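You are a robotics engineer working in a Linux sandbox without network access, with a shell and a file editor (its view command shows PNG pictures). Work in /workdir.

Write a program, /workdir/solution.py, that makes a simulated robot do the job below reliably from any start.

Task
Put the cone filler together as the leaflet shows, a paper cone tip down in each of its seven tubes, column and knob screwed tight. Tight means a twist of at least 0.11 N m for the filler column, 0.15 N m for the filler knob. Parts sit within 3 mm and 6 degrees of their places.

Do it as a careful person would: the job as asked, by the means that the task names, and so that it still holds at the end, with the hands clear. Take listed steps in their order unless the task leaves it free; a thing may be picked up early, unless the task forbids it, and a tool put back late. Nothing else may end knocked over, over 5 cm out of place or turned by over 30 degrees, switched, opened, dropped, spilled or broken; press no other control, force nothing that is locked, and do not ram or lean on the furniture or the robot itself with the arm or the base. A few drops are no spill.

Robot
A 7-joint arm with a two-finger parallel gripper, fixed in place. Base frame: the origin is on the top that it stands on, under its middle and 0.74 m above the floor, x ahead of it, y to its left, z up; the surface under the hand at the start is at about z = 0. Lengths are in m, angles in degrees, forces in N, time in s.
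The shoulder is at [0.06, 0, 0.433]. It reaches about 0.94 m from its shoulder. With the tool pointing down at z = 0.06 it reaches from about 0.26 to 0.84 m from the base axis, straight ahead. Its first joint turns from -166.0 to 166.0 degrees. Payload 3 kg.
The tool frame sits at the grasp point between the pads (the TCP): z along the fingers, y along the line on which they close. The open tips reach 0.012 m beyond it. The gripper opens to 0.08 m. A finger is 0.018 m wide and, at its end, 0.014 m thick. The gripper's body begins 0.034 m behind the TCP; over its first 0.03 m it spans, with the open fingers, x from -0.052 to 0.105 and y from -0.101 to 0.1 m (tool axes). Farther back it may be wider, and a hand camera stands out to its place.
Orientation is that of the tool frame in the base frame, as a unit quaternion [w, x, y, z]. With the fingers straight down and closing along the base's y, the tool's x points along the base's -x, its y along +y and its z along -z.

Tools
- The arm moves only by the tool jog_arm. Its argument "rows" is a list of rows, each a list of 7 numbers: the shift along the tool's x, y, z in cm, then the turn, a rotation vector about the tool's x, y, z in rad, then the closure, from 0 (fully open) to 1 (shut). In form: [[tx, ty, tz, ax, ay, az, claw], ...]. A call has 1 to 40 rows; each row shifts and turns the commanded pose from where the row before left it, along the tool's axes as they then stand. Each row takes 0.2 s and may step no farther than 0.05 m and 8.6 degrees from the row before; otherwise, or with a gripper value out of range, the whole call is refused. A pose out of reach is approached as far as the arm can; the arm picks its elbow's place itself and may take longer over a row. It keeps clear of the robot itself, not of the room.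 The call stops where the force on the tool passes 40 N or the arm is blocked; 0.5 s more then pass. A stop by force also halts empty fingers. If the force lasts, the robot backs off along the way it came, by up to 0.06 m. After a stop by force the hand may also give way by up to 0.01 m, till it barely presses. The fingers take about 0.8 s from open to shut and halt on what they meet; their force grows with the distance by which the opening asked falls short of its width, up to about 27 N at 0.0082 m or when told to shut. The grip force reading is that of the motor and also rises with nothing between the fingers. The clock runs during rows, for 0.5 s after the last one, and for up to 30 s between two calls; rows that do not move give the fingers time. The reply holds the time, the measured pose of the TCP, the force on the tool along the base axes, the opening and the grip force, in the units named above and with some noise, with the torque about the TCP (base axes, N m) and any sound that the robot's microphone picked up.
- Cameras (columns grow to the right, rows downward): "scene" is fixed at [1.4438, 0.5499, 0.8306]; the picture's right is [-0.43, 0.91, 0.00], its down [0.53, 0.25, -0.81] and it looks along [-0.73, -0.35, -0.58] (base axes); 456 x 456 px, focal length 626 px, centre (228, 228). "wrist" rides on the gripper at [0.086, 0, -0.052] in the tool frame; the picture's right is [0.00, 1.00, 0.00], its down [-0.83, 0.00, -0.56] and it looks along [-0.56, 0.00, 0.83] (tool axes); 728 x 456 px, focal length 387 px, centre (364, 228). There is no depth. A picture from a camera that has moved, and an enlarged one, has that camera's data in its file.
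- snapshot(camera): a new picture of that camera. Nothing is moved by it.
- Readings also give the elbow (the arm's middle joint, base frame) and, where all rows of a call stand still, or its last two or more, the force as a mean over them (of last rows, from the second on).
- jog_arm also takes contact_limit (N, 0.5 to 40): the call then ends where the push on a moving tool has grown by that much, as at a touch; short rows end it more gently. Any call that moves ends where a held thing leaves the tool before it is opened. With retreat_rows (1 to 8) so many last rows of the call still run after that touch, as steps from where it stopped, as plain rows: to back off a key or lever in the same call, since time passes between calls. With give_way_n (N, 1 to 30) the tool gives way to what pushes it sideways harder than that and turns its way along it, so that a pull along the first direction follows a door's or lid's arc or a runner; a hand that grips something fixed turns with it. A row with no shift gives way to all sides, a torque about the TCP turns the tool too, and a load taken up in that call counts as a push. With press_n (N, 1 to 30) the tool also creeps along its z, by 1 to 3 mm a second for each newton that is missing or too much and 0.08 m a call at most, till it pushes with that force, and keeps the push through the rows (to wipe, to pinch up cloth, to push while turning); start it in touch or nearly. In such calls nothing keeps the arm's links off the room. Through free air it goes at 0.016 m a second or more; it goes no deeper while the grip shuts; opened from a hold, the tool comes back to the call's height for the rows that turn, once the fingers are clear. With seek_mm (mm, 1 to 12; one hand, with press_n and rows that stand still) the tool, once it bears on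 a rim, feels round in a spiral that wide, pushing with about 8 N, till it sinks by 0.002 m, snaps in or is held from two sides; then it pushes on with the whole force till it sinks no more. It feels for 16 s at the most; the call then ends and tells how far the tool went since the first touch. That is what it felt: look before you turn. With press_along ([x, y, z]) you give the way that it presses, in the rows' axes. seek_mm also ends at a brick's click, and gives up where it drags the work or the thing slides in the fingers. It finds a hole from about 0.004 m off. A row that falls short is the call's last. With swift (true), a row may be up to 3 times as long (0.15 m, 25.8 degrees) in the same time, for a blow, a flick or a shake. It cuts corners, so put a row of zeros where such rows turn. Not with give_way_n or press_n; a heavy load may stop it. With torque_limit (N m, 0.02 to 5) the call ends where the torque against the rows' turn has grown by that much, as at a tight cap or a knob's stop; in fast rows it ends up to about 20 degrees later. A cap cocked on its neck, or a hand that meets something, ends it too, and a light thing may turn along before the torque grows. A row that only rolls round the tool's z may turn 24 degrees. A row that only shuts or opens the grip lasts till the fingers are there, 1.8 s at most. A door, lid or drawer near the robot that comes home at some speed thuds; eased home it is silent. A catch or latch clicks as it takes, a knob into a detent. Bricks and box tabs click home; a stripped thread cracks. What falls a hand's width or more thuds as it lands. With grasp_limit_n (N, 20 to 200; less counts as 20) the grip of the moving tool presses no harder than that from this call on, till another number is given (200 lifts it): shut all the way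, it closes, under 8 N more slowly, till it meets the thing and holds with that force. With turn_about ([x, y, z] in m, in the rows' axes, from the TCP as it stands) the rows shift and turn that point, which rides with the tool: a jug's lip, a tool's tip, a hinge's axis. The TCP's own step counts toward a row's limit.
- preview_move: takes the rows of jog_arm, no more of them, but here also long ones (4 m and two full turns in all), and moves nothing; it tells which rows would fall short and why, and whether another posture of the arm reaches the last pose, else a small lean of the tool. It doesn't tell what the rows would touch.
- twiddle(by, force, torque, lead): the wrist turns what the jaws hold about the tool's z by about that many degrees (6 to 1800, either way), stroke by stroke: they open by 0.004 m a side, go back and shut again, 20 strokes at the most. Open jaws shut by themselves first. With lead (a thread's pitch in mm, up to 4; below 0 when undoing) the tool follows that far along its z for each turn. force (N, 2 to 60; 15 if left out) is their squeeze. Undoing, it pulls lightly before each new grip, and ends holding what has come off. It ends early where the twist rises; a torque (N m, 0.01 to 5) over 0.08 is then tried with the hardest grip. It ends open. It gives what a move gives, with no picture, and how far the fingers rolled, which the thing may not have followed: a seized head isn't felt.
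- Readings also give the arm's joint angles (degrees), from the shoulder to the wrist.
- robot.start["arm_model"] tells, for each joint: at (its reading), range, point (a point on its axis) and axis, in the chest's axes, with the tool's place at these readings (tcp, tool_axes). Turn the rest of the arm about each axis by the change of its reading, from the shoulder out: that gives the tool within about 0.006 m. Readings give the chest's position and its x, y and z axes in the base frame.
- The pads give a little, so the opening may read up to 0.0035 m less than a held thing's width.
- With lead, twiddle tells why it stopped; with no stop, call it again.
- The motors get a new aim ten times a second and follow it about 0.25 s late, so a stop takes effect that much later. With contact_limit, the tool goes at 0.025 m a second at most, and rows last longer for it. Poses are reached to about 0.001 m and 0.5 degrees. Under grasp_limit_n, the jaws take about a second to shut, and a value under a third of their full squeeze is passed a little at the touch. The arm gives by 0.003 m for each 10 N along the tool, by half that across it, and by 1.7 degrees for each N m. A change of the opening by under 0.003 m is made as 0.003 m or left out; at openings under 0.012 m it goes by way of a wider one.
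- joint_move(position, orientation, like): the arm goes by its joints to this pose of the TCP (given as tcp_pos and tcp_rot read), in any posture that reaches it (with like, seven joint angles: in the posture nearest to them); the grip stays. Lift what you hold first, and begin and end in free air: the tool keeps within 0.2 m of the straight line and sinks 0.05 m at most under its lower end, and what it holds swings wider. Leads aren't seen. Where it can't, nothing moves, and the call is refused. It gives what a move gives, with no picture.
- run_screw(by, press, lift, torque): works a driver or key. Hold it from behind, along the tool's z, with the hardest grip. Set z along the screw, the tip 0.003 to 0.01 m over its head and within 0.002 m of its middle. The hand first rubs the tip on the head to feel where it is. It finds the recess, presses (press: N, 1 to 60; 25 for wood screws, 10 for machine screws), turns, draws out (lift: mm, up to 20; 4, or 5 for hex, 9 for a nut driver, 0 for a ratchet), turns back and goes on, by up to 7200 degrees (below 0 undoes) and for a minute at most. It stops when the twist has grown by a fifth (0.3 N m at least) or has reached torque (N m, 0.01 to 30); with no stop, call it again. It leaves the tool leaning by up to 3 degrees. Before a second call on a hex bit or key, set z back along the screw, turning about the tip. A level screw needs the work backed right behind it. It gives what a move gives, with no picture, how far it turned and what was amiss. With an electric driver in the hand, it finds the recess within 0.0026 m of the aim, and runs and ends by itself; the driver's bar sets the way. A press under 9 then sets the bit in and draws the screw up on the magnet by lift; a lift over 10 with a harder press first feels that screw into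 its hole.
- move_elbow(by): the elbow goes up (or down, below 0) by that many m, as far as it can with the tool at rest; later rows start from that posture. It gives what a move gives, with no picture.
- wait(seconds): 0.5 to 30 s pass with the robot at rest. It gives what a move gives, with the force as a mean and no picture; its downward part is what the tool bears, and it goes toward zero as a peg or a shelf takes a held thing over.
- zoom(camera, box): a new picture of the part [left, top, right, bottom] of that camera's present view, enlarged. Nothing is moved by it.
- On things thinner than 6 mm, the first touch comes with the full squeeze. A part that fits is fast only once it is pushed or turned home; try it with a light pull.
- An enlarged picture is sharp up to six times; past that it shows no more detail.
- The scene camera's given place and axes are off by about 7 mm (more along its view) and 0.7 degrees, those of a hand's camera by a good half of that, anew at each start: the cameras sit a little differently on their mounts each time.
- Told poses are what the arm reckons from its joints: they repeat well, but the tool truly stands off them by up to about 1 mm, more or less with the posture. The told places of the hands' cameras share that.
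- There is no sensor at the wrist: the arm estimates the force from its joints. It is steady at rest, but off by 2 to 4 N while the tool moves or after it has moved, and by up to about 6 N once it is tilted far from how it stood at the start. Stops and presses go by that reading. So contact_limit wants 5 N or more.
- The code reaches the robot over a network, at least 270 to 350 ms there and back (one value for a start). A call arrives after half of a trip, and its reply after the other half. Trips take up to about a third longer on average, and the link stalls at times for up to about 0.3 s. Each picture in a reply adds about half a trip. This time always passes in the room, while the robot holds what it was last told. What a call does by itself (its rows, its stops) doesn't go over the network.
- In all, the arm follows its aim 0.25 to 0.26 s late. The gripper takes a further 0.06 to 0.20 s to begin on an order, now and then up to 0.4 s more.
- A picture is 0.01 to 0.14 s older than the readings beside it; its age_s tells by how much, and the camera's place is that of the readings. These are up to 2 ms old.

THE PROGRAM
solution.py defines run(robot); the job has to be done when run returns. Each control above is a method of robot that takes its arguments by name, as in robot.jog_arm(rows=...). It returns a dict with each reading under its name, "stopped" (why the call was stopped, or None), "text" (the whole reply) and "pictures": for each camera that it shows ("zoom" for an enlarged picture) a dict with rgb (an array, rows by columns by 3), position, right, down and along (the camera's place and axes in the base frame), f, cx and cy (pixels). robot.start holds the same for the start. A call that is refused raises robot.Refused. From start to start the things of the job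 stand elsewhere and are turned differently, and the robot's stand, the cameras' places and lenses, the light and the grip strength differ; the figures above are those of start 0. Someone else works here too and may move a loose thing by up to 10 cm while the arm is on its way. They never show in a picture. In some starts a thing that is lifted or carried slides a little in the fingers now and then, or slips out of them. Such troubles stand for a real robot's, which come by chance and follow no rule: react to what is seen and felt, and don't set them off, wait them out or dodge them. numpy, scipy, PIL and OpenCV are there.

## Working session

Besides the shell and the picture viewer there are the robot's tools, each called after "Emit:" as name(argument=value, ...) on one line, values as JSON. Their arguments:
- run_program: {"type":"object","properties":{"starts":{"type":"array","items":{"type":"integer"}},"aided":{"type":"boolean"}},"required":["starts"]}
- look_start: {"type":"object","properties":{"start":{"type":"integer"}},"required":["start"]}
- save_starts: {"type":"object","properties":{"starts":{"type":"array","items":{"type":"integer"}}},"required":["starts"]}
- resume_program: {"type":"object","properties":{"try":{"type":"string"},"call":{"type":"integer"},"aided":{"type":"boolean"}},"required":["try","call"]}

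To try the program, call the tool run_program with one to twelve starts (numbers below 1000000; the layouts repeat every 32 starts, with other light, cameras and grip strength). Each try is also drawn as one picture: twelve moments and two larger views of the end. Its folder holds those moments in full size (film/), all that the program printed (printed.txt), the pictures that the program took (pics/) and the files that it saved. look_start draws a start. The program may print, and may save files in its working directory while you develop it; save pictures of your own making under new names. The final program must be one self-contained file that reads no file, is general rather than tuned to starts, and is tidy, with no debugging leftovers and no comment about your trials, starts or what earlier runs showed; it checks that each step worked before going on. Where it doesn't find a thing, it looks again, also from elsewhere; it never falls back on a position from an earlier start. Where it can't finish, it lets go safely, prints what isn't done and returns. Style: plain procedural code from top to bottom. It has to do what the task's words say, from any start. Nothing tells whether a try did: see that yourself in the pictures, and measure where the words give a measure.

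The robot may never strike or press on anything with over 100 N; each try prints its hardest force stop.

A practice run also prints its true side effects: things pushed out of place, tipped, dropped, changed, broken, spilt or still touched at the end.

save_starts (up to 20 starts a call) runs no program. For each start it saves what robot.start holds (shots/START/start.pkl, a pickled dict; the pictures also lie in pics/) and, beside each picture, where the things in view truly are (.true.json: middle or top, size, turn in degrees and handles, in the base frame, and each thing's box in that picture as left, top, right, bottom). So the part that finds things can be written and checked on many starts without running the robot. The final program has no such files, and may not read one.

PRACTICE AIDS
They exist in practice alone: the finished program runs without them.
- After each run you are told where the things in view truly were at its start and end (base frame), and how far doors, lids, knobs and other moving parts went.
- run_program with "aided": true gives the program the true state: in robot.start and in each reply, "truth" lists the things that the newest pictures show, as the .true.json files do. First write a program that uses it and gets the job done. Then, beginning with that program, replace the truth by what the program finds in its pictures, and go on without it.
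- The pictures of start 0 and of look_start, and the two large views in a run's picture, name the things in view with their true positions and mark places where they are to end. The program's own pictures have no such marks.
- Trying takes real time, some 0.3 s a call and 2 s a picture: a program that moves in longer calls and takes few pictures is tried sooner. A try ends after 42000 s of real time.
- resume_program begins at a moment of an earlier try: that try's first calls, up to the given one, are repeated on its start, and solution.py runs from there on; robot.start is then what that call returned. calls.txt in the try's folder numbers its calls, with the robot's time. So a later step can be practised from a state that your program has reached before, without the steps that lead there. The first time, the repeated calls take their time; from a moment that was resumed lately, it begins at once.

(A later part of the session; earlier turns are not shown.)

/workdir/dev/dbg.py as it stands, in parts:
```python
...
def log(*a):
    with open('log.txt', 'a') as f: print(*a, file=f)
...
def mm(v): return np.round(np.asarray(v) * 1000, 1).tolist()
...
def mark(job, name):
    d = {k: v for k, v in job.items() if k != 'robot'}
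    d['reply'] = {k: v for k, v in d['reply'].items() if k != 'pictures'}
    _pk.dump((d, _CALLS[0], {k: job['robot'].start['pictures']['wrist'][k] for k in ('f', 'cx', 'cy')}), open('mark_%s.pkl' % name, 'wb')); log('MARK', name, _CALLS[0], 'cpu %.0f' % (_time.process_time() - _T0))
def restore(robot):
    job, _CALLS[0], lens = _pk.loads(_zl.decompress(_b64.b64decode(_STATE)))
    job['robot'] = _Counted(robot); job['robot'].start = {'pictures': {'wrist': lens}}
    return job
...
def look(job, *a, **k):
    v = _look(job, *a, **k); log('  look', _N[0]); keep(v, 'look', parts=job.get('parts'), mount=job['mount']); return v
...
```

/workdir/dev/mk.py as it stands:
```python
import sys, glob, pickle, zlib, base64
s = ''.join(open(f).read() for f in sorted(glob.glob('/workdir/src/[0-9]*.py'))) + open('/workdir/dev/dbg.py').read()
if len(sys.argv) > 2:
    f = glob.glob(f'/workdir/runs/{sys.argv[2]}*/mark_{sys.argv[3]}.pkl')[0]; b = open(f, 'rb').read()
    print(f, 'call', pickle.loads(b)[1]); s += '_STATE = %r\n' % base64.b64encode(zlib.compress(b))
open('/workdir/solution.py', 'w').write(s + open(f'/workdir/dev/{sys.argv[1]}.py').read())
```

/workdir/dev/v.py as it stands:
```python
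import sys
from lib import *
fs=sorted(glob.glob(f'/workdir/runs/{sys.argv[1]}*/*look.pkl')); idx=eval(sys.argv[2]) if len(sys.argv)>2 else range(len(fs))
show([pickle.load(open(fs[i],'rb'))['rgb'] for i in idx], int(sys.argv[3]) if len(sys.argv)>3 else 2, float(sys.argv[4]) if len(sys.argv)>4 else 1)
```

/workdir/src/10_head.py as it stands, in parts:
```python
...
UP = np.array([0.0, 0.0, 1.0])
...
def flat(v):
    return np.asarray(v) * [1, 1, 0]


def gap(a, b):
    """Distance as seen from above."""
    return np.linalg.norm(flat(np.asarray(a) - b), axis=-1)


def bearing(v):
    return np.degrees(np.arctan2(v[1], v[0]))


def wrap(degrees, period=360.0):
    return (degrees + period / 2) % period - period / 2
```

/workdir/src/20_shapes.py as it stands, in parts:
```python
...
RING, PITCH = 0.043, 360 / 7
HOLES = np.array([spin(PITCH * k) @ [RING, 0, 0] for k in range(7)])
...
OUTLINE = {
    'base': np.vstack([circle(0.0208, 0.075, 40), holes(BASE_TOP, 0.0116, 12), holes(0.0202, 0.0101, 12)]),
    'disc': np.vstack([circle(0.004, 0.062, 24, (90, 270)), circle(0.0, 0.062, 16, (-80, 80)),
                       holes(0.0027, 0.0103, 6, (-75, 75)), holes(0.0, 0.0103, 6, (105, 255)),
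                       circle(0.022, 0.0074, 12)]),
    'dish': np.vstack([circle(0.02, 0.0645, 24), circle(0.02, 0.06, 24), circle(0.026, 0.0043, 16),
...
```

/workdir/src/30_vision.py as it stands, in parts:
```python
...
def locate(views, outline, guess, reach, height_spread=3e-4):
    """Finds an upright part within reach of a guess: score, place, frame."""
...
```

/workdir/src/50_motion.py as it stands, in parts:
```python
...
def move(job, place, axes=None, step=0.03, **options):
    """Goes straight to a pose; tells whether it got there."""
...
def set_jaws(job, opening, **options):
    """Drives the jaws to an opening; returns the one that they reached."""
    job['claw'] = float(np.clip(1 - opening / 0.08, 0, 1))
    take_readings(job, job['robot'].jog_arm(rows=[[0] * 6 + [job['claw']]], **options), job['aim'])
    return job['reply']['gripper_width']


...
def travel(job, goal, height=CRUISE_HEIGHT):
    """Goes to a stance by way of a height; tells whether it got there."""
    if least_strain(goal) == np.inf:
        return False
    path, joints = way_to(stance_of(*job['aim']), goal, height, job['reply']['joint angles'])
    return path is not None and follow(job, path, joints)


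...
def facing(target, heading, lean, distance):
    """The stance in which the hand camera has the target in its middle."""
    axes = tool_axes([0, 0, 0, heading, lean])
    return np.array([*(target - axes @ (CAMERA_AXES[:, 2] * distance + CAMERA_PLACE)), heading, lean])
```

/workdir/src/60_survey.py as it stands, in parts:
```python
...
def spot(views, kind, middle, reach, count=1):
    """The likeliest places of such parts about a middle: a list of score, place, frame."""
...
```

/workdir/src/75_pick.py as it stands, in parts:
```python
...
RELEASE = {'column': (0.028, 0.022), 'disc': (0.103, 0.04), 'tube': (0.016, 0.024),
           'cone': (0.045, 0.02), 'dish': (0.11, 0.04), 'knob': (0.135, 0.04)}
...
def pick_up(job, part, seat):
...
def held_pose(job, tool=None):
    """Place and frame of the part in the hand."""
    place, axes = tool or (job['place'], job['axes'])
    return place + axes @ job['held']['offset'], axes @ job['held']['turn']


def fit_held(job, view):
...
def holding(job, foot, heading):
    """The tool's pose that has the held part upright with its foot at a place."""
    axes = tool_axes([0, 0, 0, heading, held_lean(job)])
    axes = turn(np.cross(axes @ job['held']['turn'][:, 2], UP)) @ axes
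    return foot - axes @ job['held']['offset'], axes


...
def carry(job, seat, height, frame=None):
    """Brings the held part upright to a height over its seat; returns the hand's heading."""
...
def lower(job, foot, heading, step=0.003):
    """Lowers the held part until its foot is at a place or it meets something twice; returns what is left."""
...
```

View /workdir/start0/pics/000_scene.png

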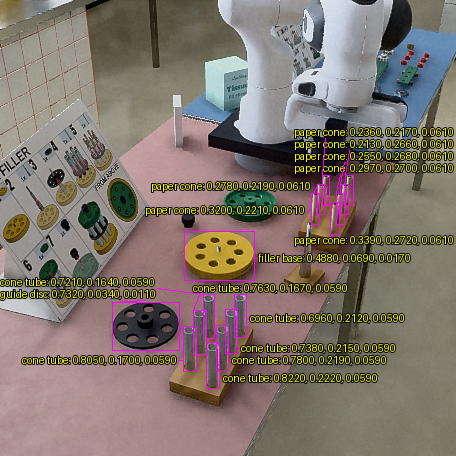

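```bash
cd /workdir; cat > dev/x11.py <<'EOF'
def run(robot):
    job = restore(robot); robot = job['robot']
    base = job['parts'][0]; job['squeeze'] = 0.0105
    for k in range(3, 7):
        part = min((p for p in job['parts'] if p['kind'] == 'cone' and p['state'] == 'loose'), key=lambda p: gap(p['place'], base['place']))
        seat = base['place'] + base['frame'] @ HOLES[k]
        pick_up(job, part, seat)
        h = carry(job, seat, 0.135)
        v = look(job, job['place'] - UP * 0.06, 1.2); fit_held(job, v)
        sc, p, F = locate([v], OUTLINE['tube'], flat(seat) + UP * 0.01, 0.004); log('tube', round(sc, 2), mm(p - seat))
        move(job, *holding(job, flat(p) + UP * 0.12, h))
        log('left', lower(job, flat(p) + UP * 0.045, h, 0.005))
        set_jaws(job, 0.02)
        move(job, job['aim'][0] + UP * 0.04)
        v = look(job, flat(seat) + UP * 0.1, 2)
        sc, p, F = locate([v], OUTLINE['cone'][:28], flat(seat) + UP * 0.0145, 0.003, 0.001); log('CONE', round(sc, 2), mm(p - seat))
        part.update(state='set', place=flat(seat) + UP * 0.0145); job['held'] = None
    mark(job, 'cones')
    part = next(p for p in job['parts'] if p['kind'] == 'dish')
    pick_up(job, part, base['place'])
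    v = look(job, job['place'] - UP * 0.02, 1.0); fit_held(job, v)
    mark(job, 'picked')
    h = carry(job, base['place'], 0.175, base['frame'])
    v = look(job, job['place'] - UP * 0.02, 1.0); fit_held(job, v)
    job['h'] = h
    mark(job, 'above')
    robot.zoom(camera='scene', box=[150, 170, 270, 290])
EOF
python3 dev/mk.py x11 023 cone2
```

```text
/workdir/runs/023_start1/mark_cone2.pkl call 491
```

Emit:
resume_program(try="023_start1", call=491)

```text
start 1: the program ran to its end; ended at 1168 s after 100 calls; force stops 0; side effects: none; picture: runs/024_start1/film.png
truly, at the start (base frame, m): filler base middle [0.07, -0.529, 0.017], turned 13.0 degrees; guide disc middle [-0.017, -0.754, 0.011], turned -25.0 degrees; cone tube middle [0.196, -0.81, 0.059], turned 98.0 degrees; paper cone middle [0.254, -0.393, 0.061], turned 92.0 degrees; cone tube middle [0.19, -0.768, 0.059], turned 98.0 degrees; paper cone middle [0.252, -0.351, 0.061], turned 92.0 degrees; cone tube middle [0.184, -0.726, 0.059], turned 98.0 degrees; paper cone middle [0.25, -0.309, 0.061], turned 92.0 degrees; cone tube middle [0.179, -0.685, 0.059], turned 98.0 degrees; paper cone middle [0.249, -0.267, 0.061], turned 92.0 degrees; cone tube middle [0.143, -0.796, 0.059], turned 98.0 degrees; paper cone middle [0.203, -0.374, 0.061], turned 92.0 degrees; cone tube middle [0.138, -0.754, 0.059], turned 98.0 degrees; paper cone middle [0.201, -0.332, 0.061], turned 92.0 degrees; cone tube middle [0.132, -0.712, 0.059], turned 98.0 degrees; paper cone middle [0.2, -0.29, 0.061], turned 92.0 degrees
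truly, at the end (base frame, m): filler base middle [0.07, -0.529, 0.017], turned 13.0 degrees; guide disc middle [0.071, -0.529, 0.073], turned 64.0 degrees; cone tube middle [0.097, -0.563, 0.063], turned -111.0 degrees; paper cone middle [0.096, -0.497, 0.069], turned 73.0 degrees; cone tube middle [0.031, -0.547, 0.063], turned -94.0 degrees; paper cone middle [0.032, -0.51, 0.069], turned 17.0 degrees; cone tube middle [0.061, -0.488, 0.063], turned 161.0 degrees; paper cone middle [0.061, -0.572, 0.069], turned 88.0 degrees; cone tube middle [0.113, -0.53, 0.063], turned 22.0 degrees; paper cone middle [0.097, -0.561, 0.069], turned 39.0 degrees; cone tube middle [0.06, -0.571, 0.063], turned -135.0 degrees; paper cone middle [0.114, -0.531, 0.069], turned 129.0 degrees; cone tube middle [0.032, -0.51, 0.063], turned -176.0 degrees; paper cone middle [0.06, -0.488, 0.069], turned 94.0 degrees; cone tube middle [0.097, -0.495, 0.063], turned -118.0 degrees; paper cone middle [0.032, -0.547, 0.069], turned -13.0 degrees
```

```bash
cd /workdir; grep -v '^  #' runs/024_start1/log.txt | cut -c1-200 | tail -60; tail -14 runs/024_start1/log.txt | cut -c1-200; cd dev; python3 v.py 024 "[15,16,17,18,19]" 2 0.8; ls ../runs/024_start1/pics | tail -3
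```

```text
sight cone 0.84 [0.5, -0.0, -1.2] [252.7, -352.5, 4.8]
  look 1
sight cone 0.78 [-0.0, -1.4, -0.6] [252.7, -353.8, 4.3]
ends [(np.float64(2.5), [-153.0, 0.0]), (np.float64(2.5), [-177.0, 0.0]), (np.float64(2.5), [-165.0, 0.0])]
  look 2
held [0.0, -0.6, 0.1] [-0.17  0.39  0.  ] 0.92 offset [0.4, -0.3, 92.0] score [0.84]
tube 0.69 [0.4, 0.3, 9.8]
left 0.0
  look 3
CONE 0.96 [-2.9, -1.2, 9.9]
grips [(np.float64(4.5), [-4.0, 0.0]), (np.float64(4.5), [8.0, 0.0]), (np.float64(4.6), [-16.0, 0.0])]
  look 4
sight cone 0.78 [0.1, 0.1, -0.1] [200.5, -291.2, 5.9]
  look 5
sight cone 0.87 [1.6, -0.4, -2.1] [202.1, -291.6, 3.8]
ends [(np.float64(2.1), [-105.0, 0.0]), (np.float64(2.2), [-117.0, 0.0]), (np.float64(2.2), [-129.0, 0.0])]
  look 6
held [-0.0, -0.5, 0.0] [-0.2   0.49 -0.  ] 0.92 offset [1.0, -0.1, 92.2] score [0.88]
tube 0.7 [0.2, 0.3, 10.0]
left 0.0
  look 7
CONE 0.97 [-0.0, -1.5, 9.9]
grips [(np.float64(3.4), [-82.0, 0.0]), (np.float64(3.4), [-70.0, 0.0]), (np.float64(3.5), [-94.0, 0.0])]
  look 8
sight cone 0.85 [-0.8, 1.0, 1.0] [250.7, -310.0, 7.0]
  look 9
sight cone 0.88 [0.0, -2.3, -3.0] [250.7, -312.3, 4.0]
ends [(np.float64(2.1), [-78.0, 0.0]), (np.float64(2.3), [-66.0, 0.0]), (np.float64(2.3), [-90.0, 0.0])]
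  look 10
held [0.0, -0.4, 0.1] [-0.5   0.71 -0.  ] 0.98 offset [1.7, 0.4, 91.9] score [0.87]
tube 0.66 [-0.4, -0.2, 9.9]
left 0.0
  look 11
CONE 0.89 [0.1, -0.6, 11.5]
grips [(np.float64(3.4), [-55.0, 7.0]), (np.float64(3.5), [-43.0, 7.0]), (np.float64(3.5), [-67.0, 7.0])]
  look 12
sight cone 0.75 [0.5, 1.5, -0.0] [249.5, -268.3, 6.0]
  look 13
sight cone 0.83 [1.3, -1.6, -2.8] [250.8, -270.0, 3.2]
ends [(np.float64(2.5), [-110.0, 7.0]), (np.float64(2.6), [-26.0, 7.0]), (np.float64(2.7), [-38.0, 7.0])]
  look 14
held [0.0, -0.1, 0.1] [-0.2   0.57 -0.09] 0.85 offset [-10.4, 0.2, 91.6] score [0.85]
tube 0.65 [0.2, 0.2, 10.1]
left 0.0
  look 15
CONE 0.96 [-0.4, -1.2, 10.3]
MARK cones 572 cpu 8
grips [(np.float64(8.3), [-92.0, 0.0]), (np.float64(8.3), [-80.0, 0.0]), (np.float64(8.3), [-104.0, 0.0])]
  look 16
sight dish 0.85 [0.0, 0.2, 0.5] [48.6, -308.2, 0.2]
  look 17
sight dish 0.73 [-0.1, -0.1, -0.4] [48.5, -308.3, -0.2]
  look 18
held [0.3, -0.3, -0.1] [-0.18 -0.27 -0.01] 0.76 offset [0.2, -0.3, 24.5] score [0.61]
MARK picked 584 cpu 9
ends [(np.float64(7.3), [193.0, 0.0]), (np.float64(7.5), [90.0, 0.0]), (np.float64(8.0), [141.0, 0.0])]
  TEXT joint_move heard: thud | stopped: the held thing left the tool; the commanded pose is now the measured one
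  look 19
held [-0.1, 0.3, 0.3] [-0.19  0.28 -0.46] 0.11 offset [0.2, 0.1, 24.8] score [-0.02]
MARK above 590 cpu 10
  #583 jog_ t1152 [48.6, -307.7, 59.0, -91.9, -0.0] q [-92, 32, 0, 163, 1, -15, -1] F [0.6, 0.3, -3.9] M [-0.25, -0.09, -0.3] w 0.0296 34.6  
  look 18
held [0.3, -0.3, -0.1] [-0.18 -0.27 -0.01] 0.76 offset [0.2, -0.3, 24.5] score [0.61]
MARK picked 584 cpu 9
ends [(np.float64(7.3), [193.0, 0.0]), (np.float64(7.5), [90.0, 0.0]), (np.float64(8.0), [141.0, 0.0])]
  #585 join t1155 [48.0, -307.8, 179.3, -91.9, -0.0] q [-89, -1, -3, 172, -2, 10, 1] F [-0.8, -0.4, -2.8] M [-0.18, -0.06, -0.27] w 0.0296 35.3  
  #586 join t1157 [49.1, -308.1, 280.1, -91.9, -0.0] q [-74, -28, -22, 171, -18, 37, 12] F [-0.4, -0.3, -2.7] M [-0.1, 0.03, -0.25] w 0.0296 35.0  
  TEXT joint_move heard: thud | stopped: the held thing left the tool; the commanded pose is now the measured one
  #587 join t1158 [48.4, -353.5, 283.8, -109.3, 0.1] q [-70, -20, -25, 163, -14, 36, 28] F [-0.5, 0.7, -0.3] M [-0.13, -0.03, -0.03] w 0.0 19.4 NOT the held thing left the tool; the commanded pose is 
  #588 join t1165 [70.0, -529.5, 279.9, 89.7, 0.3] q [-47, 13, -42, 131, 13, 40, -188] F [0.5, 0.3, -2.7] M [-0.08, 0.15, -0.28] w 0.0 19.7  
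  #589 join t1166 [69.4, -530.5, 199.2, 89.7, 0.2] q [-58, 23, -29, 131, 22, 31, -194] F [0.4, 0.4, 1.2] M [-0.02, 0.16, -0.09] w 0.0 19.2  
  look 19
held [-0.1, 0.3, 0.3] [-0.19  0.28 -0.46] 0.11 offset [0.2, 0.1, 24.8] score [-0.02]
MARK above 590 cpu 10
658_zoom.png
659_zoom.json
659_zoom.png
```

View /workdir/tmp/m.png

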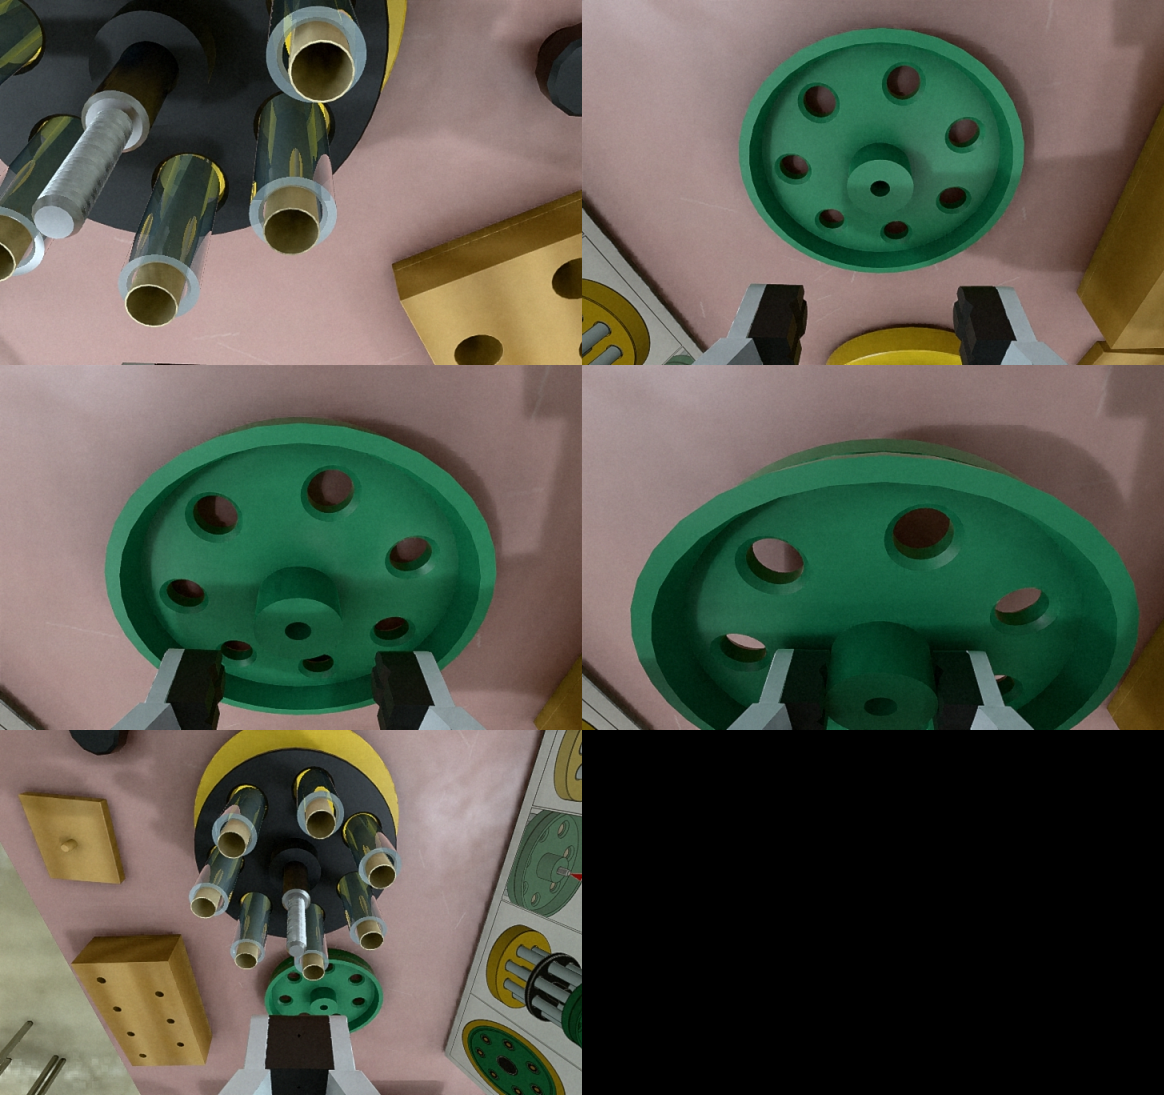

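View /workdir/runs/024_start1/film.png

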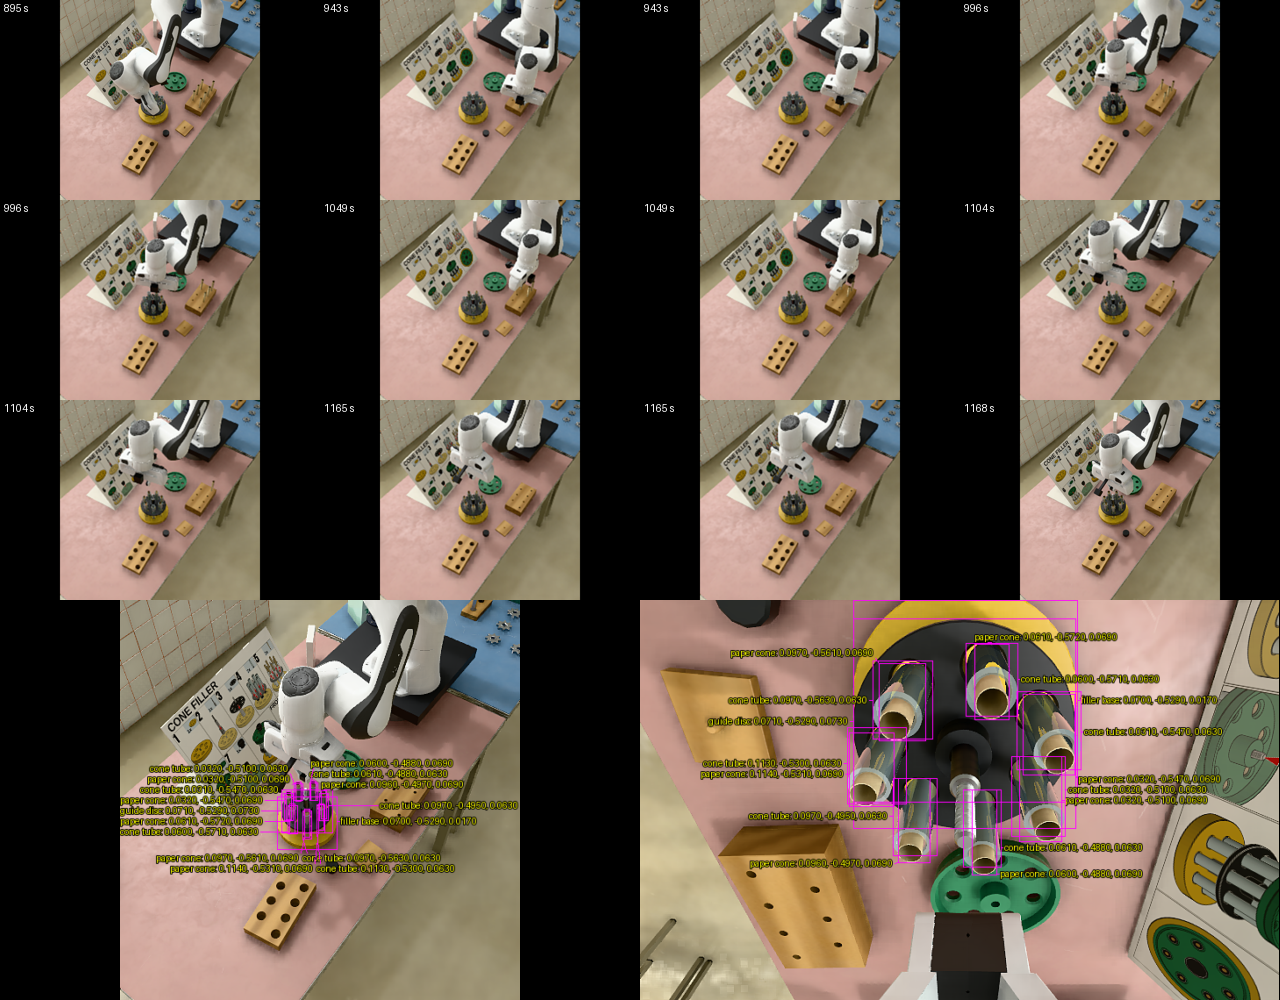

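```bash
cd /workdir; tail -22 runs/024_start1/log.txt | cut -c1-200 | head -12; cat runs/024_start1/printed.txt; tail -20 runs/024_start1/calls.txt | cut -c1-250
```

```text
  #577 join t1144 [48.5, -308.3, 94.7, -91.9, -0.0] q [-92, 22, 0, 166, 1, -9, -1] F [-0.8, 0.9, 0.7] M [-0.06, -0.09, 0.04] w 0.0451 0.0  
  look 16
sight dish 0.85 [0.0, 0.2, 0.5] [48.6, -308.2, 0.2]
  #579 jog_ t1146 [48.8, -308.0, 50.1, -91.9, -0.0] q [-92, 34, 0, 162, 1, -16, -1] F [1.1, 0.7, 0.1] M [-0.23, 0.08, -0.15] w 0.0451 0.0  
  look 17
sight dish 0.73 [-0.1, -0.1, -0.4] [48.5, -308.3, -0.2]
  #581 jog_ t1149 [48.4, -308.5, 24.3, -91.9, -0.0] q [-92, 40, 0, 159, 1, -19, -1] F [1.5, 1.1, 1.8] M [-0.12, 0.1, 0.0] w 0.0451 0.0  
  #582 jog_ t1151 [48.5, -308.3, 24.4, -91.9, -0.0] q [-92, 40, 0, 159, 1, -19, -1] F [2.2, 1.3, 1.7] M [-0.18, 0.23, -0.04] w 0.0296 35.0  
  #583 jog_ t1152 [48.6, -307.7, 59.0, -91.9, -0.0] q [-92, 32, 0, 163, 1, -15, -1] F [0.6, 0.3, -3.9] M [-0.25, -0.09, -0.3] w 0.0296 34.6  
  look 18
held [0.3, -0.3, -0.1] [-0.18 -0.27 -0.01] 0.76 offset [0.2, -0.3, 24.5] score [0.61]
MARK picked 584 cpu 9
572 1133.7 s zoom
573 1135.3 s jog_arm
574 1138.2 s joint_move
575 1140.8 s joint_move
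576 1142.8 s joint_move
577 1144.3 s joint_move
578 1144.7 s zoom
579 1146.3 s jog_arm
580 1146.7 s zoom
581 1149.2 s jog_arm
582 1150.6 s jog_arm
583 1152.3 s jog_arm
584 1152.6 s zoom
585 1155.0 s joint_move
586 1156.8 s joint_move
587 1158.4 s joint_move
588 1164.7 s joint_move
589 1166.2 s joint_move
590 1166.5 s zoom
591 1167.2 s zoom
```

```bash
cd /workdir; cat > dev/x12.py <<'EOF'
def run(robot):
    job = restore(robot); robot = job['robot']
    base = job['parts'][0]
    part = job['held']; part['state'] = 'loose'; job['held'] = None
    travel(job, facing(part['place'], -90, 20, 0.35))
    v = look(job)
    sc, part['place'], part['frame'] = spot([v], 'dish', part['place'], 0.15)[0]; log('dish', sc, mm(part['place']))
    pick_up(job, part, base['place'])
    v = look(job, job['place'] - UP * 0.02, 1.0); fit_held(job, v)
    mark(job, 'picked')
    h = carry(job, base['place'], 0.175, base['frame'])
    v = look(job, job['place'] - UP * 0.02, 1.0); fit_held(job, v)
    job['h'] = h
    mark(job, 'above')
    move(job, *holding(job, flat(base['place']) + UP * 0.156, h))
    v = look(job, job['place'] - UP * 0.02, 1.0); fit_held(job, v)
    log('left', lower(job, flat(base['place']) + UP * 0.13, h))
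    v = look(job, job['place'] - UP * 0.02, 1.0); fit_held(job, v)
    mark(job, 'on')
    log('left', lower(job, flat(base['place']) + UP * 0.1, h, 0.002))
    log('foot', mm(held_pose(job)[0]))
    v = look(job, job['place'] - UP * 0.02, 1.0); fit_held(job, v)
    mark(job, 'down')
    robot.zoom(camera='scene', box=[150, 170, 270, 290])
EOF
python3 dev/mk.py x12 024 above
```

```text
/workdir/runs/024_start1/mark_above.pkl call 590
```

Emit:
resume_program(try="024_start1", call=590)

```text
start 1: the program crashed; ended at 1189 s after 10 calls; force stops 0; side effects: none; picture: runs/025_start1/film.png
truly, at the start (base frame, m): filler base middle [0.07, -0.529, 0.017], turned 13.0 degrees; guide disc middle [-0.017, -0.754, 0.011], turned -25.0 degrees; cone tube middle [0.196, -0.81, 0.059], turned 98.0 degrees; paper cone middle [0.254, -0.393, 0.061], turned 92.0 degrees; cone tube middle [0.19, -0.768, 0.059], turned 98.0 degrees; paper cone middle [0.252, -0.351, 0.061], turned 92.0 degrees; cone tube middle [0.184, -0.726, 0.059], turned 98.0 degrees; paper cone middle [0.25, -0.309, 0.061], turned 92.0 degrees; cone tube middle [0.179, -0.685, 0.059], turned 98.0 degrees; paper cone middle [0.249, -0.267, 0.061], turned 92.0 degrees; cone tube middle [0.143, -0.796, 0.059], turned 98.0 degrees; paper cone middle [0.203, -0.374, 0.061], turned 92.0 degrees; cone tube middle [0.138, -0.754, 0.059], turned 98.0 degrees; paper cone middle [0.201, -0.332, 0.061], turned 92.0 degrees; cone tube middle [0.132, -0.712, 0.059], turned 98.0 degrees; paper cone middle [0.2, -0.29, 0.061], turned 92.0 degrees
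truly, at the end (base frame, m): filler base middle [0.07, -0.529, 0.017], turned 13.0 degrees; guide disc middle [0.071, -0.529, 0.073], turned 64.0 degrees; cone tube middle [0.097, -0.562, 0.063], turned -111.0 degrees; paper cone middle [0.096, -0.497, 0.069], turned 73.0 degrees; cone tube middle [0.031, -0.547, 0.063], turned -94.0 degrees; paper cone middle [0.033, -0.51, 0.069], turned 24.0 degrees; cone tube middle [0.061, -0.488, 0.063], turned 161.0 degrees; paper cone middle [0.06, -0.573, 0.069], turned 113.0 degrees; cone tube middle [0.113, -0.53, 0.063], turned 22.0 degrees; paper cone middle [0.096, -0.564, 0.069], turned 56.0 degrees; cone tube middle [0.06, -0.571, 0.063], turned -135.0 degrees; paper cone middle [0.114, -0.531, 0.069], turned 129.0 degrees; cone tube middle [0.032, -0.51, 0.063], turned -176.0 degrees; paper cone middle [0.06, -0.488, 0.069], turned 94.0 degrees; cone tube middle [0.097, -0.495, 0.063], turned -118.0 degrees; paper cone middle [0.032, -0.547, 0.069], turned -9.0 degrees
Traceback (most recent call last):
  File "solution.py", line 887, in run
    pick_up(job, part, base['place'])
    ~~~~~~~^^^^^^^^^^^^^^^^^^^^^^^^^^
  File "solution.py", line 745, in pick_up
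    raise Trouble(f'the {kind} is not where it was')
<run_path>.Trouble: the dish is not where it was
```

```bash
cd /workdir; cat runs/025_start1/log.txt | cut -c1-200; cd dev; python3 v.py 025 "[0,1]" 2 0.9
```

```text
  #591 join t1172 [68.0, -511.0, 280.5, 74.8, 2.0] q [-56, 8, -32, 136, 6, 36, -168] F [0.4, -0.8, -1.1] M [0.08, 0.0, -0.33] w 0.0296 34.8  
  #592 join t1177 [48.8, -284.7, 279.6, -90.1, 19.9] q [-70, -21, -23, 162, -10, 58, 6] F [-0.3, 0.2, -2.9] M [-0.09, -0.08, -0.17] w 0.0296 35.3  
  #593 join t1178 [48.4, -285.5, 260.8, -90.0, 19.9] q [-67, -18, -27, 162, -10, 54, 6] F [0.5, 1.3, -1.7] M [-0.25, 0.22, -0.02] w 0.0296 35.0  
  look 0
dish 0.13907901740771408 [-84.2, -417.6, 0.0]
  TEXT jog_arm mean force: [0.5, 1.25, -0.86] | joints allow a turn about the tool's z of: [120.0, -250.0] | heard: thud
  #595 jog_ t1180 [48.4, -285.4, 261.0, -90.0, 19.9] q [-67, -18, -27, 162, -10, 54, 6] F [0.5, 1.2, -0.4] M [-0.25, 0.23, -0.03] w 0.0447 0.2  
grips [(np.float64(13.6), [-169.0, -7.0]), (np.float64(14.2), [-157.0, -7.0]), (np.float64(16.7), [-169.0, -14.0])]
  #596 join t1183 [4.0, -329.0, 278.8, -116.4, 11.0] q [-67, -20, -36, 160, -11, 47, 24] F [0.8, 1.2, -1.2] M [-0.18, 0.14, -0.25] w 0.0447 0.0  
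  #597 join t1185 [-84.4, -417.8, 275.0, -169.3, -6.8] q [-70, -4, -39, 150, -17, 31, 75] F [0.1, 1.7, -1.0] M [-0.18, 0.08, -0.15] w 0.0447 0.0  
  #598 join t1187 [-84.6, -417.1, 155.6, -169.0, -7.0] q [-88, 18, -19, 150, -2, 10, 66] F [-1.6, 1.6, -0.1] M [-0.32, -0.14, -0.12] w 0.0447 0.0  
  #599 join t1188 [-83.9, -417.0, 95.0, -169.0, -7.0] q [-92, 30, -13, 146, 2, 2, 64] F [-0.5, 0.2, -1.0] M [-0.19, -0.02, -0.02] w 0.0447 0.0  
  look 1
sight dish 0.11 [12.7, -11.6, 1.1] [-71.5, -429.2, 1.1]
```

View /workdir/tmp/m.png

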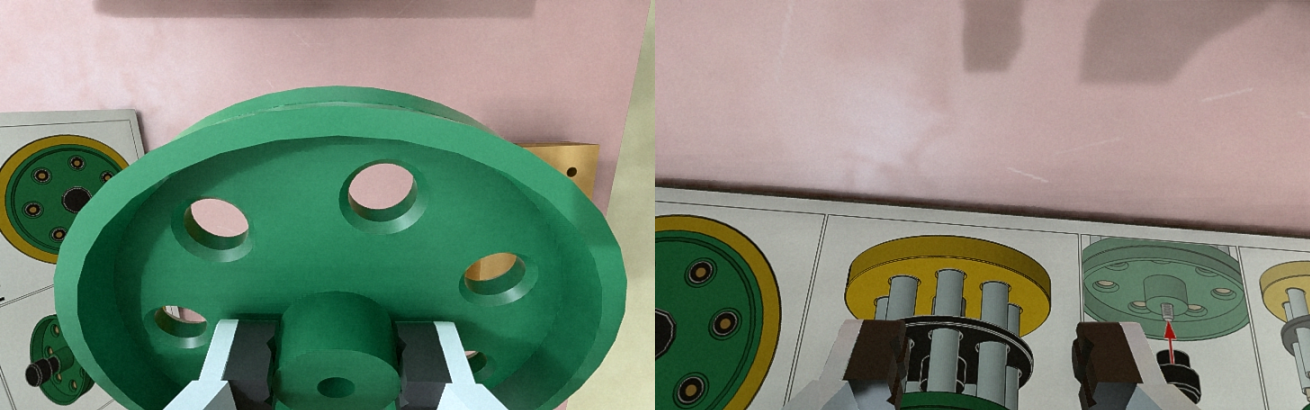

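```bash
cd /workdir; cat > dev/x12.py <<'EOF'
def run(robot):
    job = restore(robot); robot = job['robot']
    base = job['parts'][0]
    job['held'].update(offset=np.array([0.0002, -0.0003, 0.0245]))
    h = job['h']
    set_jaws(job, 0)
    v = look(job, job['place'] - UP * 0.02, 1.0); fit_held(job, v)
    mark(job, 'above')
    move(job, *holding(job, flat(base['place']) + UP * 0.156, h))
    v = look(job, job['place'] - UP * 0.02, 1.0); fit_held(job, v)
    log('left', lower(job, flat(base['place']) + UP * 0.13, h))
    v = look(job, job['place'] - UP * 0.02, 1.0); fit_held(job, v)
    mark(job, 'on')
    log('left', lower(job, flat(base['place']) + UP * 0.1, h, 0.002))
    log('foot', mm(held_pose(job)[0]))
    v = look(job, job['place'] - UP * 0.02, 1.0); fit_held(job, v)
    mark(job, 'down')
    robot.zoom(camera='scene', box=[170, 190, 260, 280])
EOF
python3 dev/mk.py x12 024 above
```

```text
/workdir/runs/024_start1/mark_above.pkl call 590
```

Emit:
resume_program(try="024_start1", call=590)

```text
start 1: the program ran to its end; ended at 1184 s after 12 calls; force stops 0; side effects: filler dish is still touched; picture: runs/026_start1/film.png
truly, at the start (base frame, m): filler base middle [0.07, -0.529, 0.017], turned 13.0 degrees; guide disc middle [-0.017, -0.754, 0.011], turned -25.0 degrees; cone tube middle [0.196, -0.81, 0.059], turned 98.0 degrees; paper cone middle [0.254, -0.393, 0.061], turned 92.0 degrees; cone tube middle [0.19, -0.768, 0.059], turned 98.0 degrees; paper cone middle [0.252, -0.351, 0.061], turned 92.0 degrees; cone tube middle [0.184, -0.726, 0.059], turned 98.0 degrees; paper cone middle [0.25, -0.309, 0.061], turned 92.0 degrees; cone tube middle [0.179, -0.685, 0.059], turned 98.0 degrees; paper cone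 middle [0.249, -0.267, 0.061], turned 92.0 degrees; cone tube middle [0.143, -0.796, 0.059], turned 98.0 degrees; paper cone middle [0.203, -0.374, 0.061], turned 92.0 degrees; cone tube middle [0.138, -0.754, 0.059], turned 98.0 degrees; paper cone middle [0.201, -0.332, 0.061], turned 92.0 degrees; cone tube middle [0.132, -0.712, 0.059], turned 98.0 degrees; paper cone middle [0.2, -0.29, 0.061], turned 92.0 degrees
truly, at the end (base frame, m): filler base middle [0.07, -0.529, 0.017], turned 13.0 degrees; guide disc middle [0.071, -0.529, 0.073], turned 64.0 degrees; cone tube middle [0.097, -0.562, 0.063], turned -111.0 degrees; paper cone middle [0.096, -0.497, 0.069], turned 73.0 degrees; paper cone middle [0.033, -0.51, 0.069], turned 24.0 degrees; paper cone middle [0.06, -0.573, 0.069], turned 113.0 degrees; cone tube middle [0.113, -0.53, 0.063], turned 22.0 degrees; paper cone middle [0.096, -0.564, 0.069], turned 56.0 degrees; cone tube middle [0.06, -0.571, 0.063], turned -135.0 degrees; paper cone middle [0.114, -0.531, 0.069], turned 129.0 degrees; cone tube middle [0.097, -0.495, 0.063], turned -118.0 degrees; paper cone middle [0.032, -0.547, 0.069], turned -9.0 degrees; filling dish middle [0.07, -0.529, 0.131], turned -89.0 degrees; filler column middle [0.07, -0.529, 0.087], turned 66.0 degrees; filler knob middle [0.196, -0.598, 0.013], turned 21.0 degrees; peg block middle [0.249, -0.518, 0.011], turned 85.0 degrees
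```

```bash
cd /workdir; cat runs/026_start1/log.txt | cut -c1-200; cd dev; python3 v.py 026 "[0,1,2,3]" 2 0.9
```

```text
  #591 jog_ t1171 [69.9, -529.3, 199.9, 90.0, 0.4] q [-58, 23, -29, 131, 21, 30, -194] F [0.0, 0.3, -2.2] M [-0.05, 0.1, -0.04] w 0.0296 34.1  
  look 0
held [-0.3, 0.1, -0.5] [ 0.27 -0.23  0.21] 0.72 offset [-0.2, -0.3, 24.0] score [0.61]
MARK above 592 cpu 0
  #593 jog_ t1172 [70.1, -530.5, 180.1, -270.0, 0.1] q [-60, 26, -27, 130, 24, 29, -196] F [-0.1, 0.8, -0.4] M [-0.1, 0.09, -0.22] w 0.0296 35.5  
  look 1
held [-0.0, 0.0, 0.0] [ 0.02 -0.03  0.02] 0.74 offset [-0.2, -0.3, 24.0] score [0.64]
  #595 jog_ t1176 [69.7, -530.5, 153.8, -270.0, 0.1] q [-62, 29, -24, 129, 27, 26, -198] F [0.5, -0.6, -0.5] M [-0.03, 0.1, -0.08] w 0.0296 34.9  
left 0.0
  look 2
held [-0.0, -0.0, 0.0] [-0.03 -0.03 -0.02] 0.75 offset [-0.2, -0.3, 24.0] score [0.62]
MARK on 596 cpu 0
  #597 jog_ t1179 [69.8, -530.3, 140.1, -270.0, 0.1] q [-68, 30, -19, 129, 24, 24, -196] F [0.6, -0.2, 1.8] M [-0.08, 0.06, -0.07] w 0.0296 34.8 NOT stopped in row 9: the force on the tool changed by 
  #598 jog_ t1180 [69.9, -530.3, 141.7, -270.0, 0.1] q [-67, 30, -19, 129, 24, 24, -196] F [1.3, -1.3, -2.5] M [0.0, 0.05, -0.19] w 0.0296 34.9  
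  #599 jog_ t1182 [70.0, -530.0, 140.1, -270.0, 0.1] q [-68, 30, -19, 129, 24, 24, -196] F [1.6, -1.4, 0.5] M [0.05, 0.07, -0.15] w 0.0296 35.3 NOT stopped in row 3: the force on the tool changed by a
  #600 jog_ t1183 [69.8, -530.0, 141.6, -270.0, 0.1] q [-68, 30, -19, 129, 24, 24, -196] F [1.8, -1.5, -1.5] M [0.01, 0.1, -0.23] w 0.0296 35.0  
left 0.01613693663936966
foot [70.2, -529.8, 117.6]
  look 3
held [-0.0, 0.0, -0.0] [0.   0.03 0.01] 0.7 offset [-0.2, -0.3, 23.9] score [0.55]
MARK down 601 cpu 0
```

View /workdir/tmp/m.png

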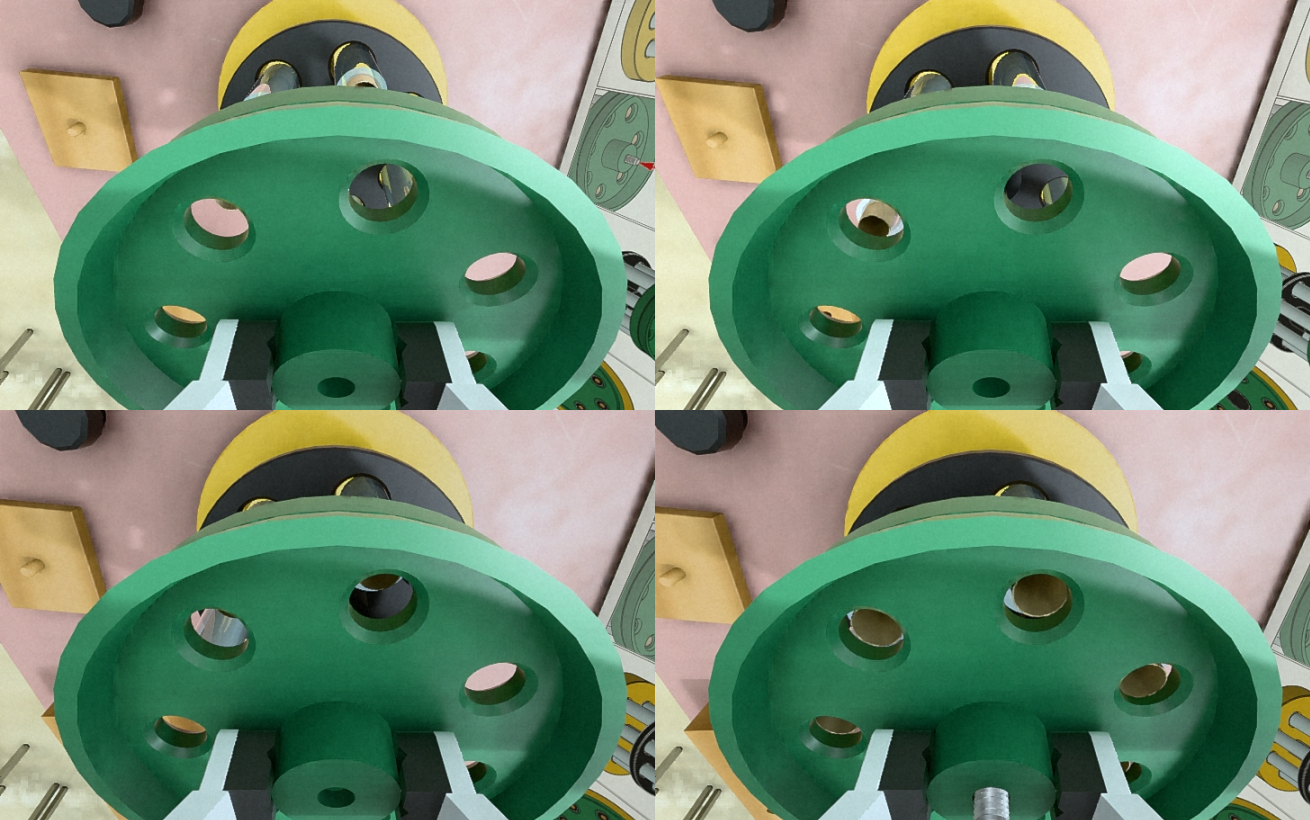

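```bash
cd /workdir; cat > dev/x13.py <<'EOF'
def run(robot):
    job = restore(robot); robot = job['robot']
    base = job['parts'][0]; dish = job['held']
    move(job, job['aim'][0] - UP * 0.001)
    set_jaws(job, 0.04)
    move(job, job['aim'][0] + UP * 0.06)
    dish.update(state='set', place=flat(base['place']) + UP * 0.116); job['held'] = None
    v = look(job, dish['place'] + UP * 0.02, 1.0)
    sc, p, F = locate([v], OUTLINE['dish'], dish['place'], 0.004, 0.003); log('DISH', round(sc, 2), mm(p - dish['place']), wrap(bearing(F[:, 0]) - bearing(base['frame'][:, 0]), PITCH))
    part = next(p for p in job['parts'] if p['kind'] == 'knob')
    RELEASE['knob'] = (0.145, 0.04)
    pick_up(job, part, base['place'])
    v = look(job, job['place'] - UP * 0.01, 1.5); fit_held(job, v)
    mark(job, 'picked')
    h = carry(job, base['place'], 0.185)
    job['h'] = h
    v = look(job, job['place'] - UP * 0.02, 1.0); fit_held(job, v)
    sc, p, F = locate([v], OUTLINE['dish'], dish['place'], 0.004, 0.001); log('DISH', round(sc, 2), mm(p - dish['place']))
    mark(job, 'above')
    move(job, *holding(job, flat(p) + UP * 0.157, h))
    v = look(job, job['place'] - UP * 0.02, 1.0); fit_held(job, v)
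    sc, p, F = locate([v], OUTLINE['dish'], dish['place'], 0.004, 0.001); log('DISH', round(sc, 2), mm(p - dish['place']))
    log('left', lower(job, flat(p) + UP * 0.14, h, 0.002))
    log('foot', mm(held_pose(job)[0]))
    v = look(job, job['place'] - UP * 0.02, 1.0); fit_held(job, v)
    mark(job, 'on')
    robot.zoom(camera='scene', box=[170, 170, 260, 260])
EOF
python3 dev/mk.py x13 026 down
```

```text
/workdir/runs/026_start1/mark_down.pkl call 601
```

Emit:
resume_program(try="026_start1", call=601)

```text
start 1: the program ran to its end; ended at 1223 s after 28 calls; force stops 0; side effects: filler knob is still touched; picture: runs/027_start1/film.png
truly, at the start (base frame, m): filler base middle [0.07, -0.529, 0.017], turned 13.0 degrees; guide disc middle [-0.017, -0.754, 0.011], turned -25.0 degrees; cone tube middle [0.196, -0.81, 0.059], turned 98.0 degrees; paper cone middle [0.254, -0.393, 0.061], turned 92.0 degrees; cone tube middle [0.19, -0.768, 0.059], turned 98.0 degrees; paper cone middle [0.252, -0.351, 0.061], turned 92.0 degrees; cone tube middle [0.184, -0.726, 0.059], turned 98.0 degrees; paper cone middle [0.25, -0.309, 0.061], turned 92.0 degrees; cone tube middle [0.179, -0.685, 0.059], turned 98.0 degrees; paper cone middle [0.249, -0.267, 0.061], turned 92.0 degrees; cone tube middle [0.143, -0.796, 0.059], turned 98.0 degrees; paper cone middle [0.203, -0.374, 0.061], turned 92.0 degrees; cone tube middle [0.138, -0.754, 0.059], turned 98.0 degrees; paper cone middle [0.201, -0.332, 0.061], turned 92.0 degrees; cone tube middle [0.132, -0.712, 0.059], turned 98.0 degrees; paper cone middle [0.2, -0.29, 0.061], turned 92.0 degrees
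truly, at the end (base frame, m): filler base middle [0.07, -0.529, 0.017], turned 13.0 degrees; guide disc middle [0.071, -0.529, 0.073], turned 64.0 degrees; cone tube middle [0.097, -0.562, 0.063], turned -111.0 degrees; paper cone middle [0.096, -0.497, 0.069], turned 73.0 degrees; cone tube middle [0.031, -0.547, 0.063], turned -94.0 degrees; paper cone middle [0.033, -0.51, 0.069], turned 22.0 degrees; cone tube middle [0.061, -0.488, 0.063], turned 161.0 degrees; paper cone middle [0.06, -0.573, 0.069], turned 113.0 degrees; cone tube middle [0.113, -0.53, 0.063], turned 22.0 degrees; paper cone middle [0.096, -0.564, 0.069], turned 55.0 degrees; cone tube middle [0.06, -0.571, 0.063], turned -135.0 degrees; paper cone middle [0.115, -0.531, 0.069], turned 129.0 degrees; paper cone middle [0.06, -0.488, 0.069], turned 93.0 degrees; cone tube middle [0.097, -0.495, 0.063], turned -118.0 degrees; paper cone middle [0.032, -0.547, 0.069], turned -10.0 degrees; filling dish middle [0.07, -0.53, 0.129], turned -89.0 degrees
```

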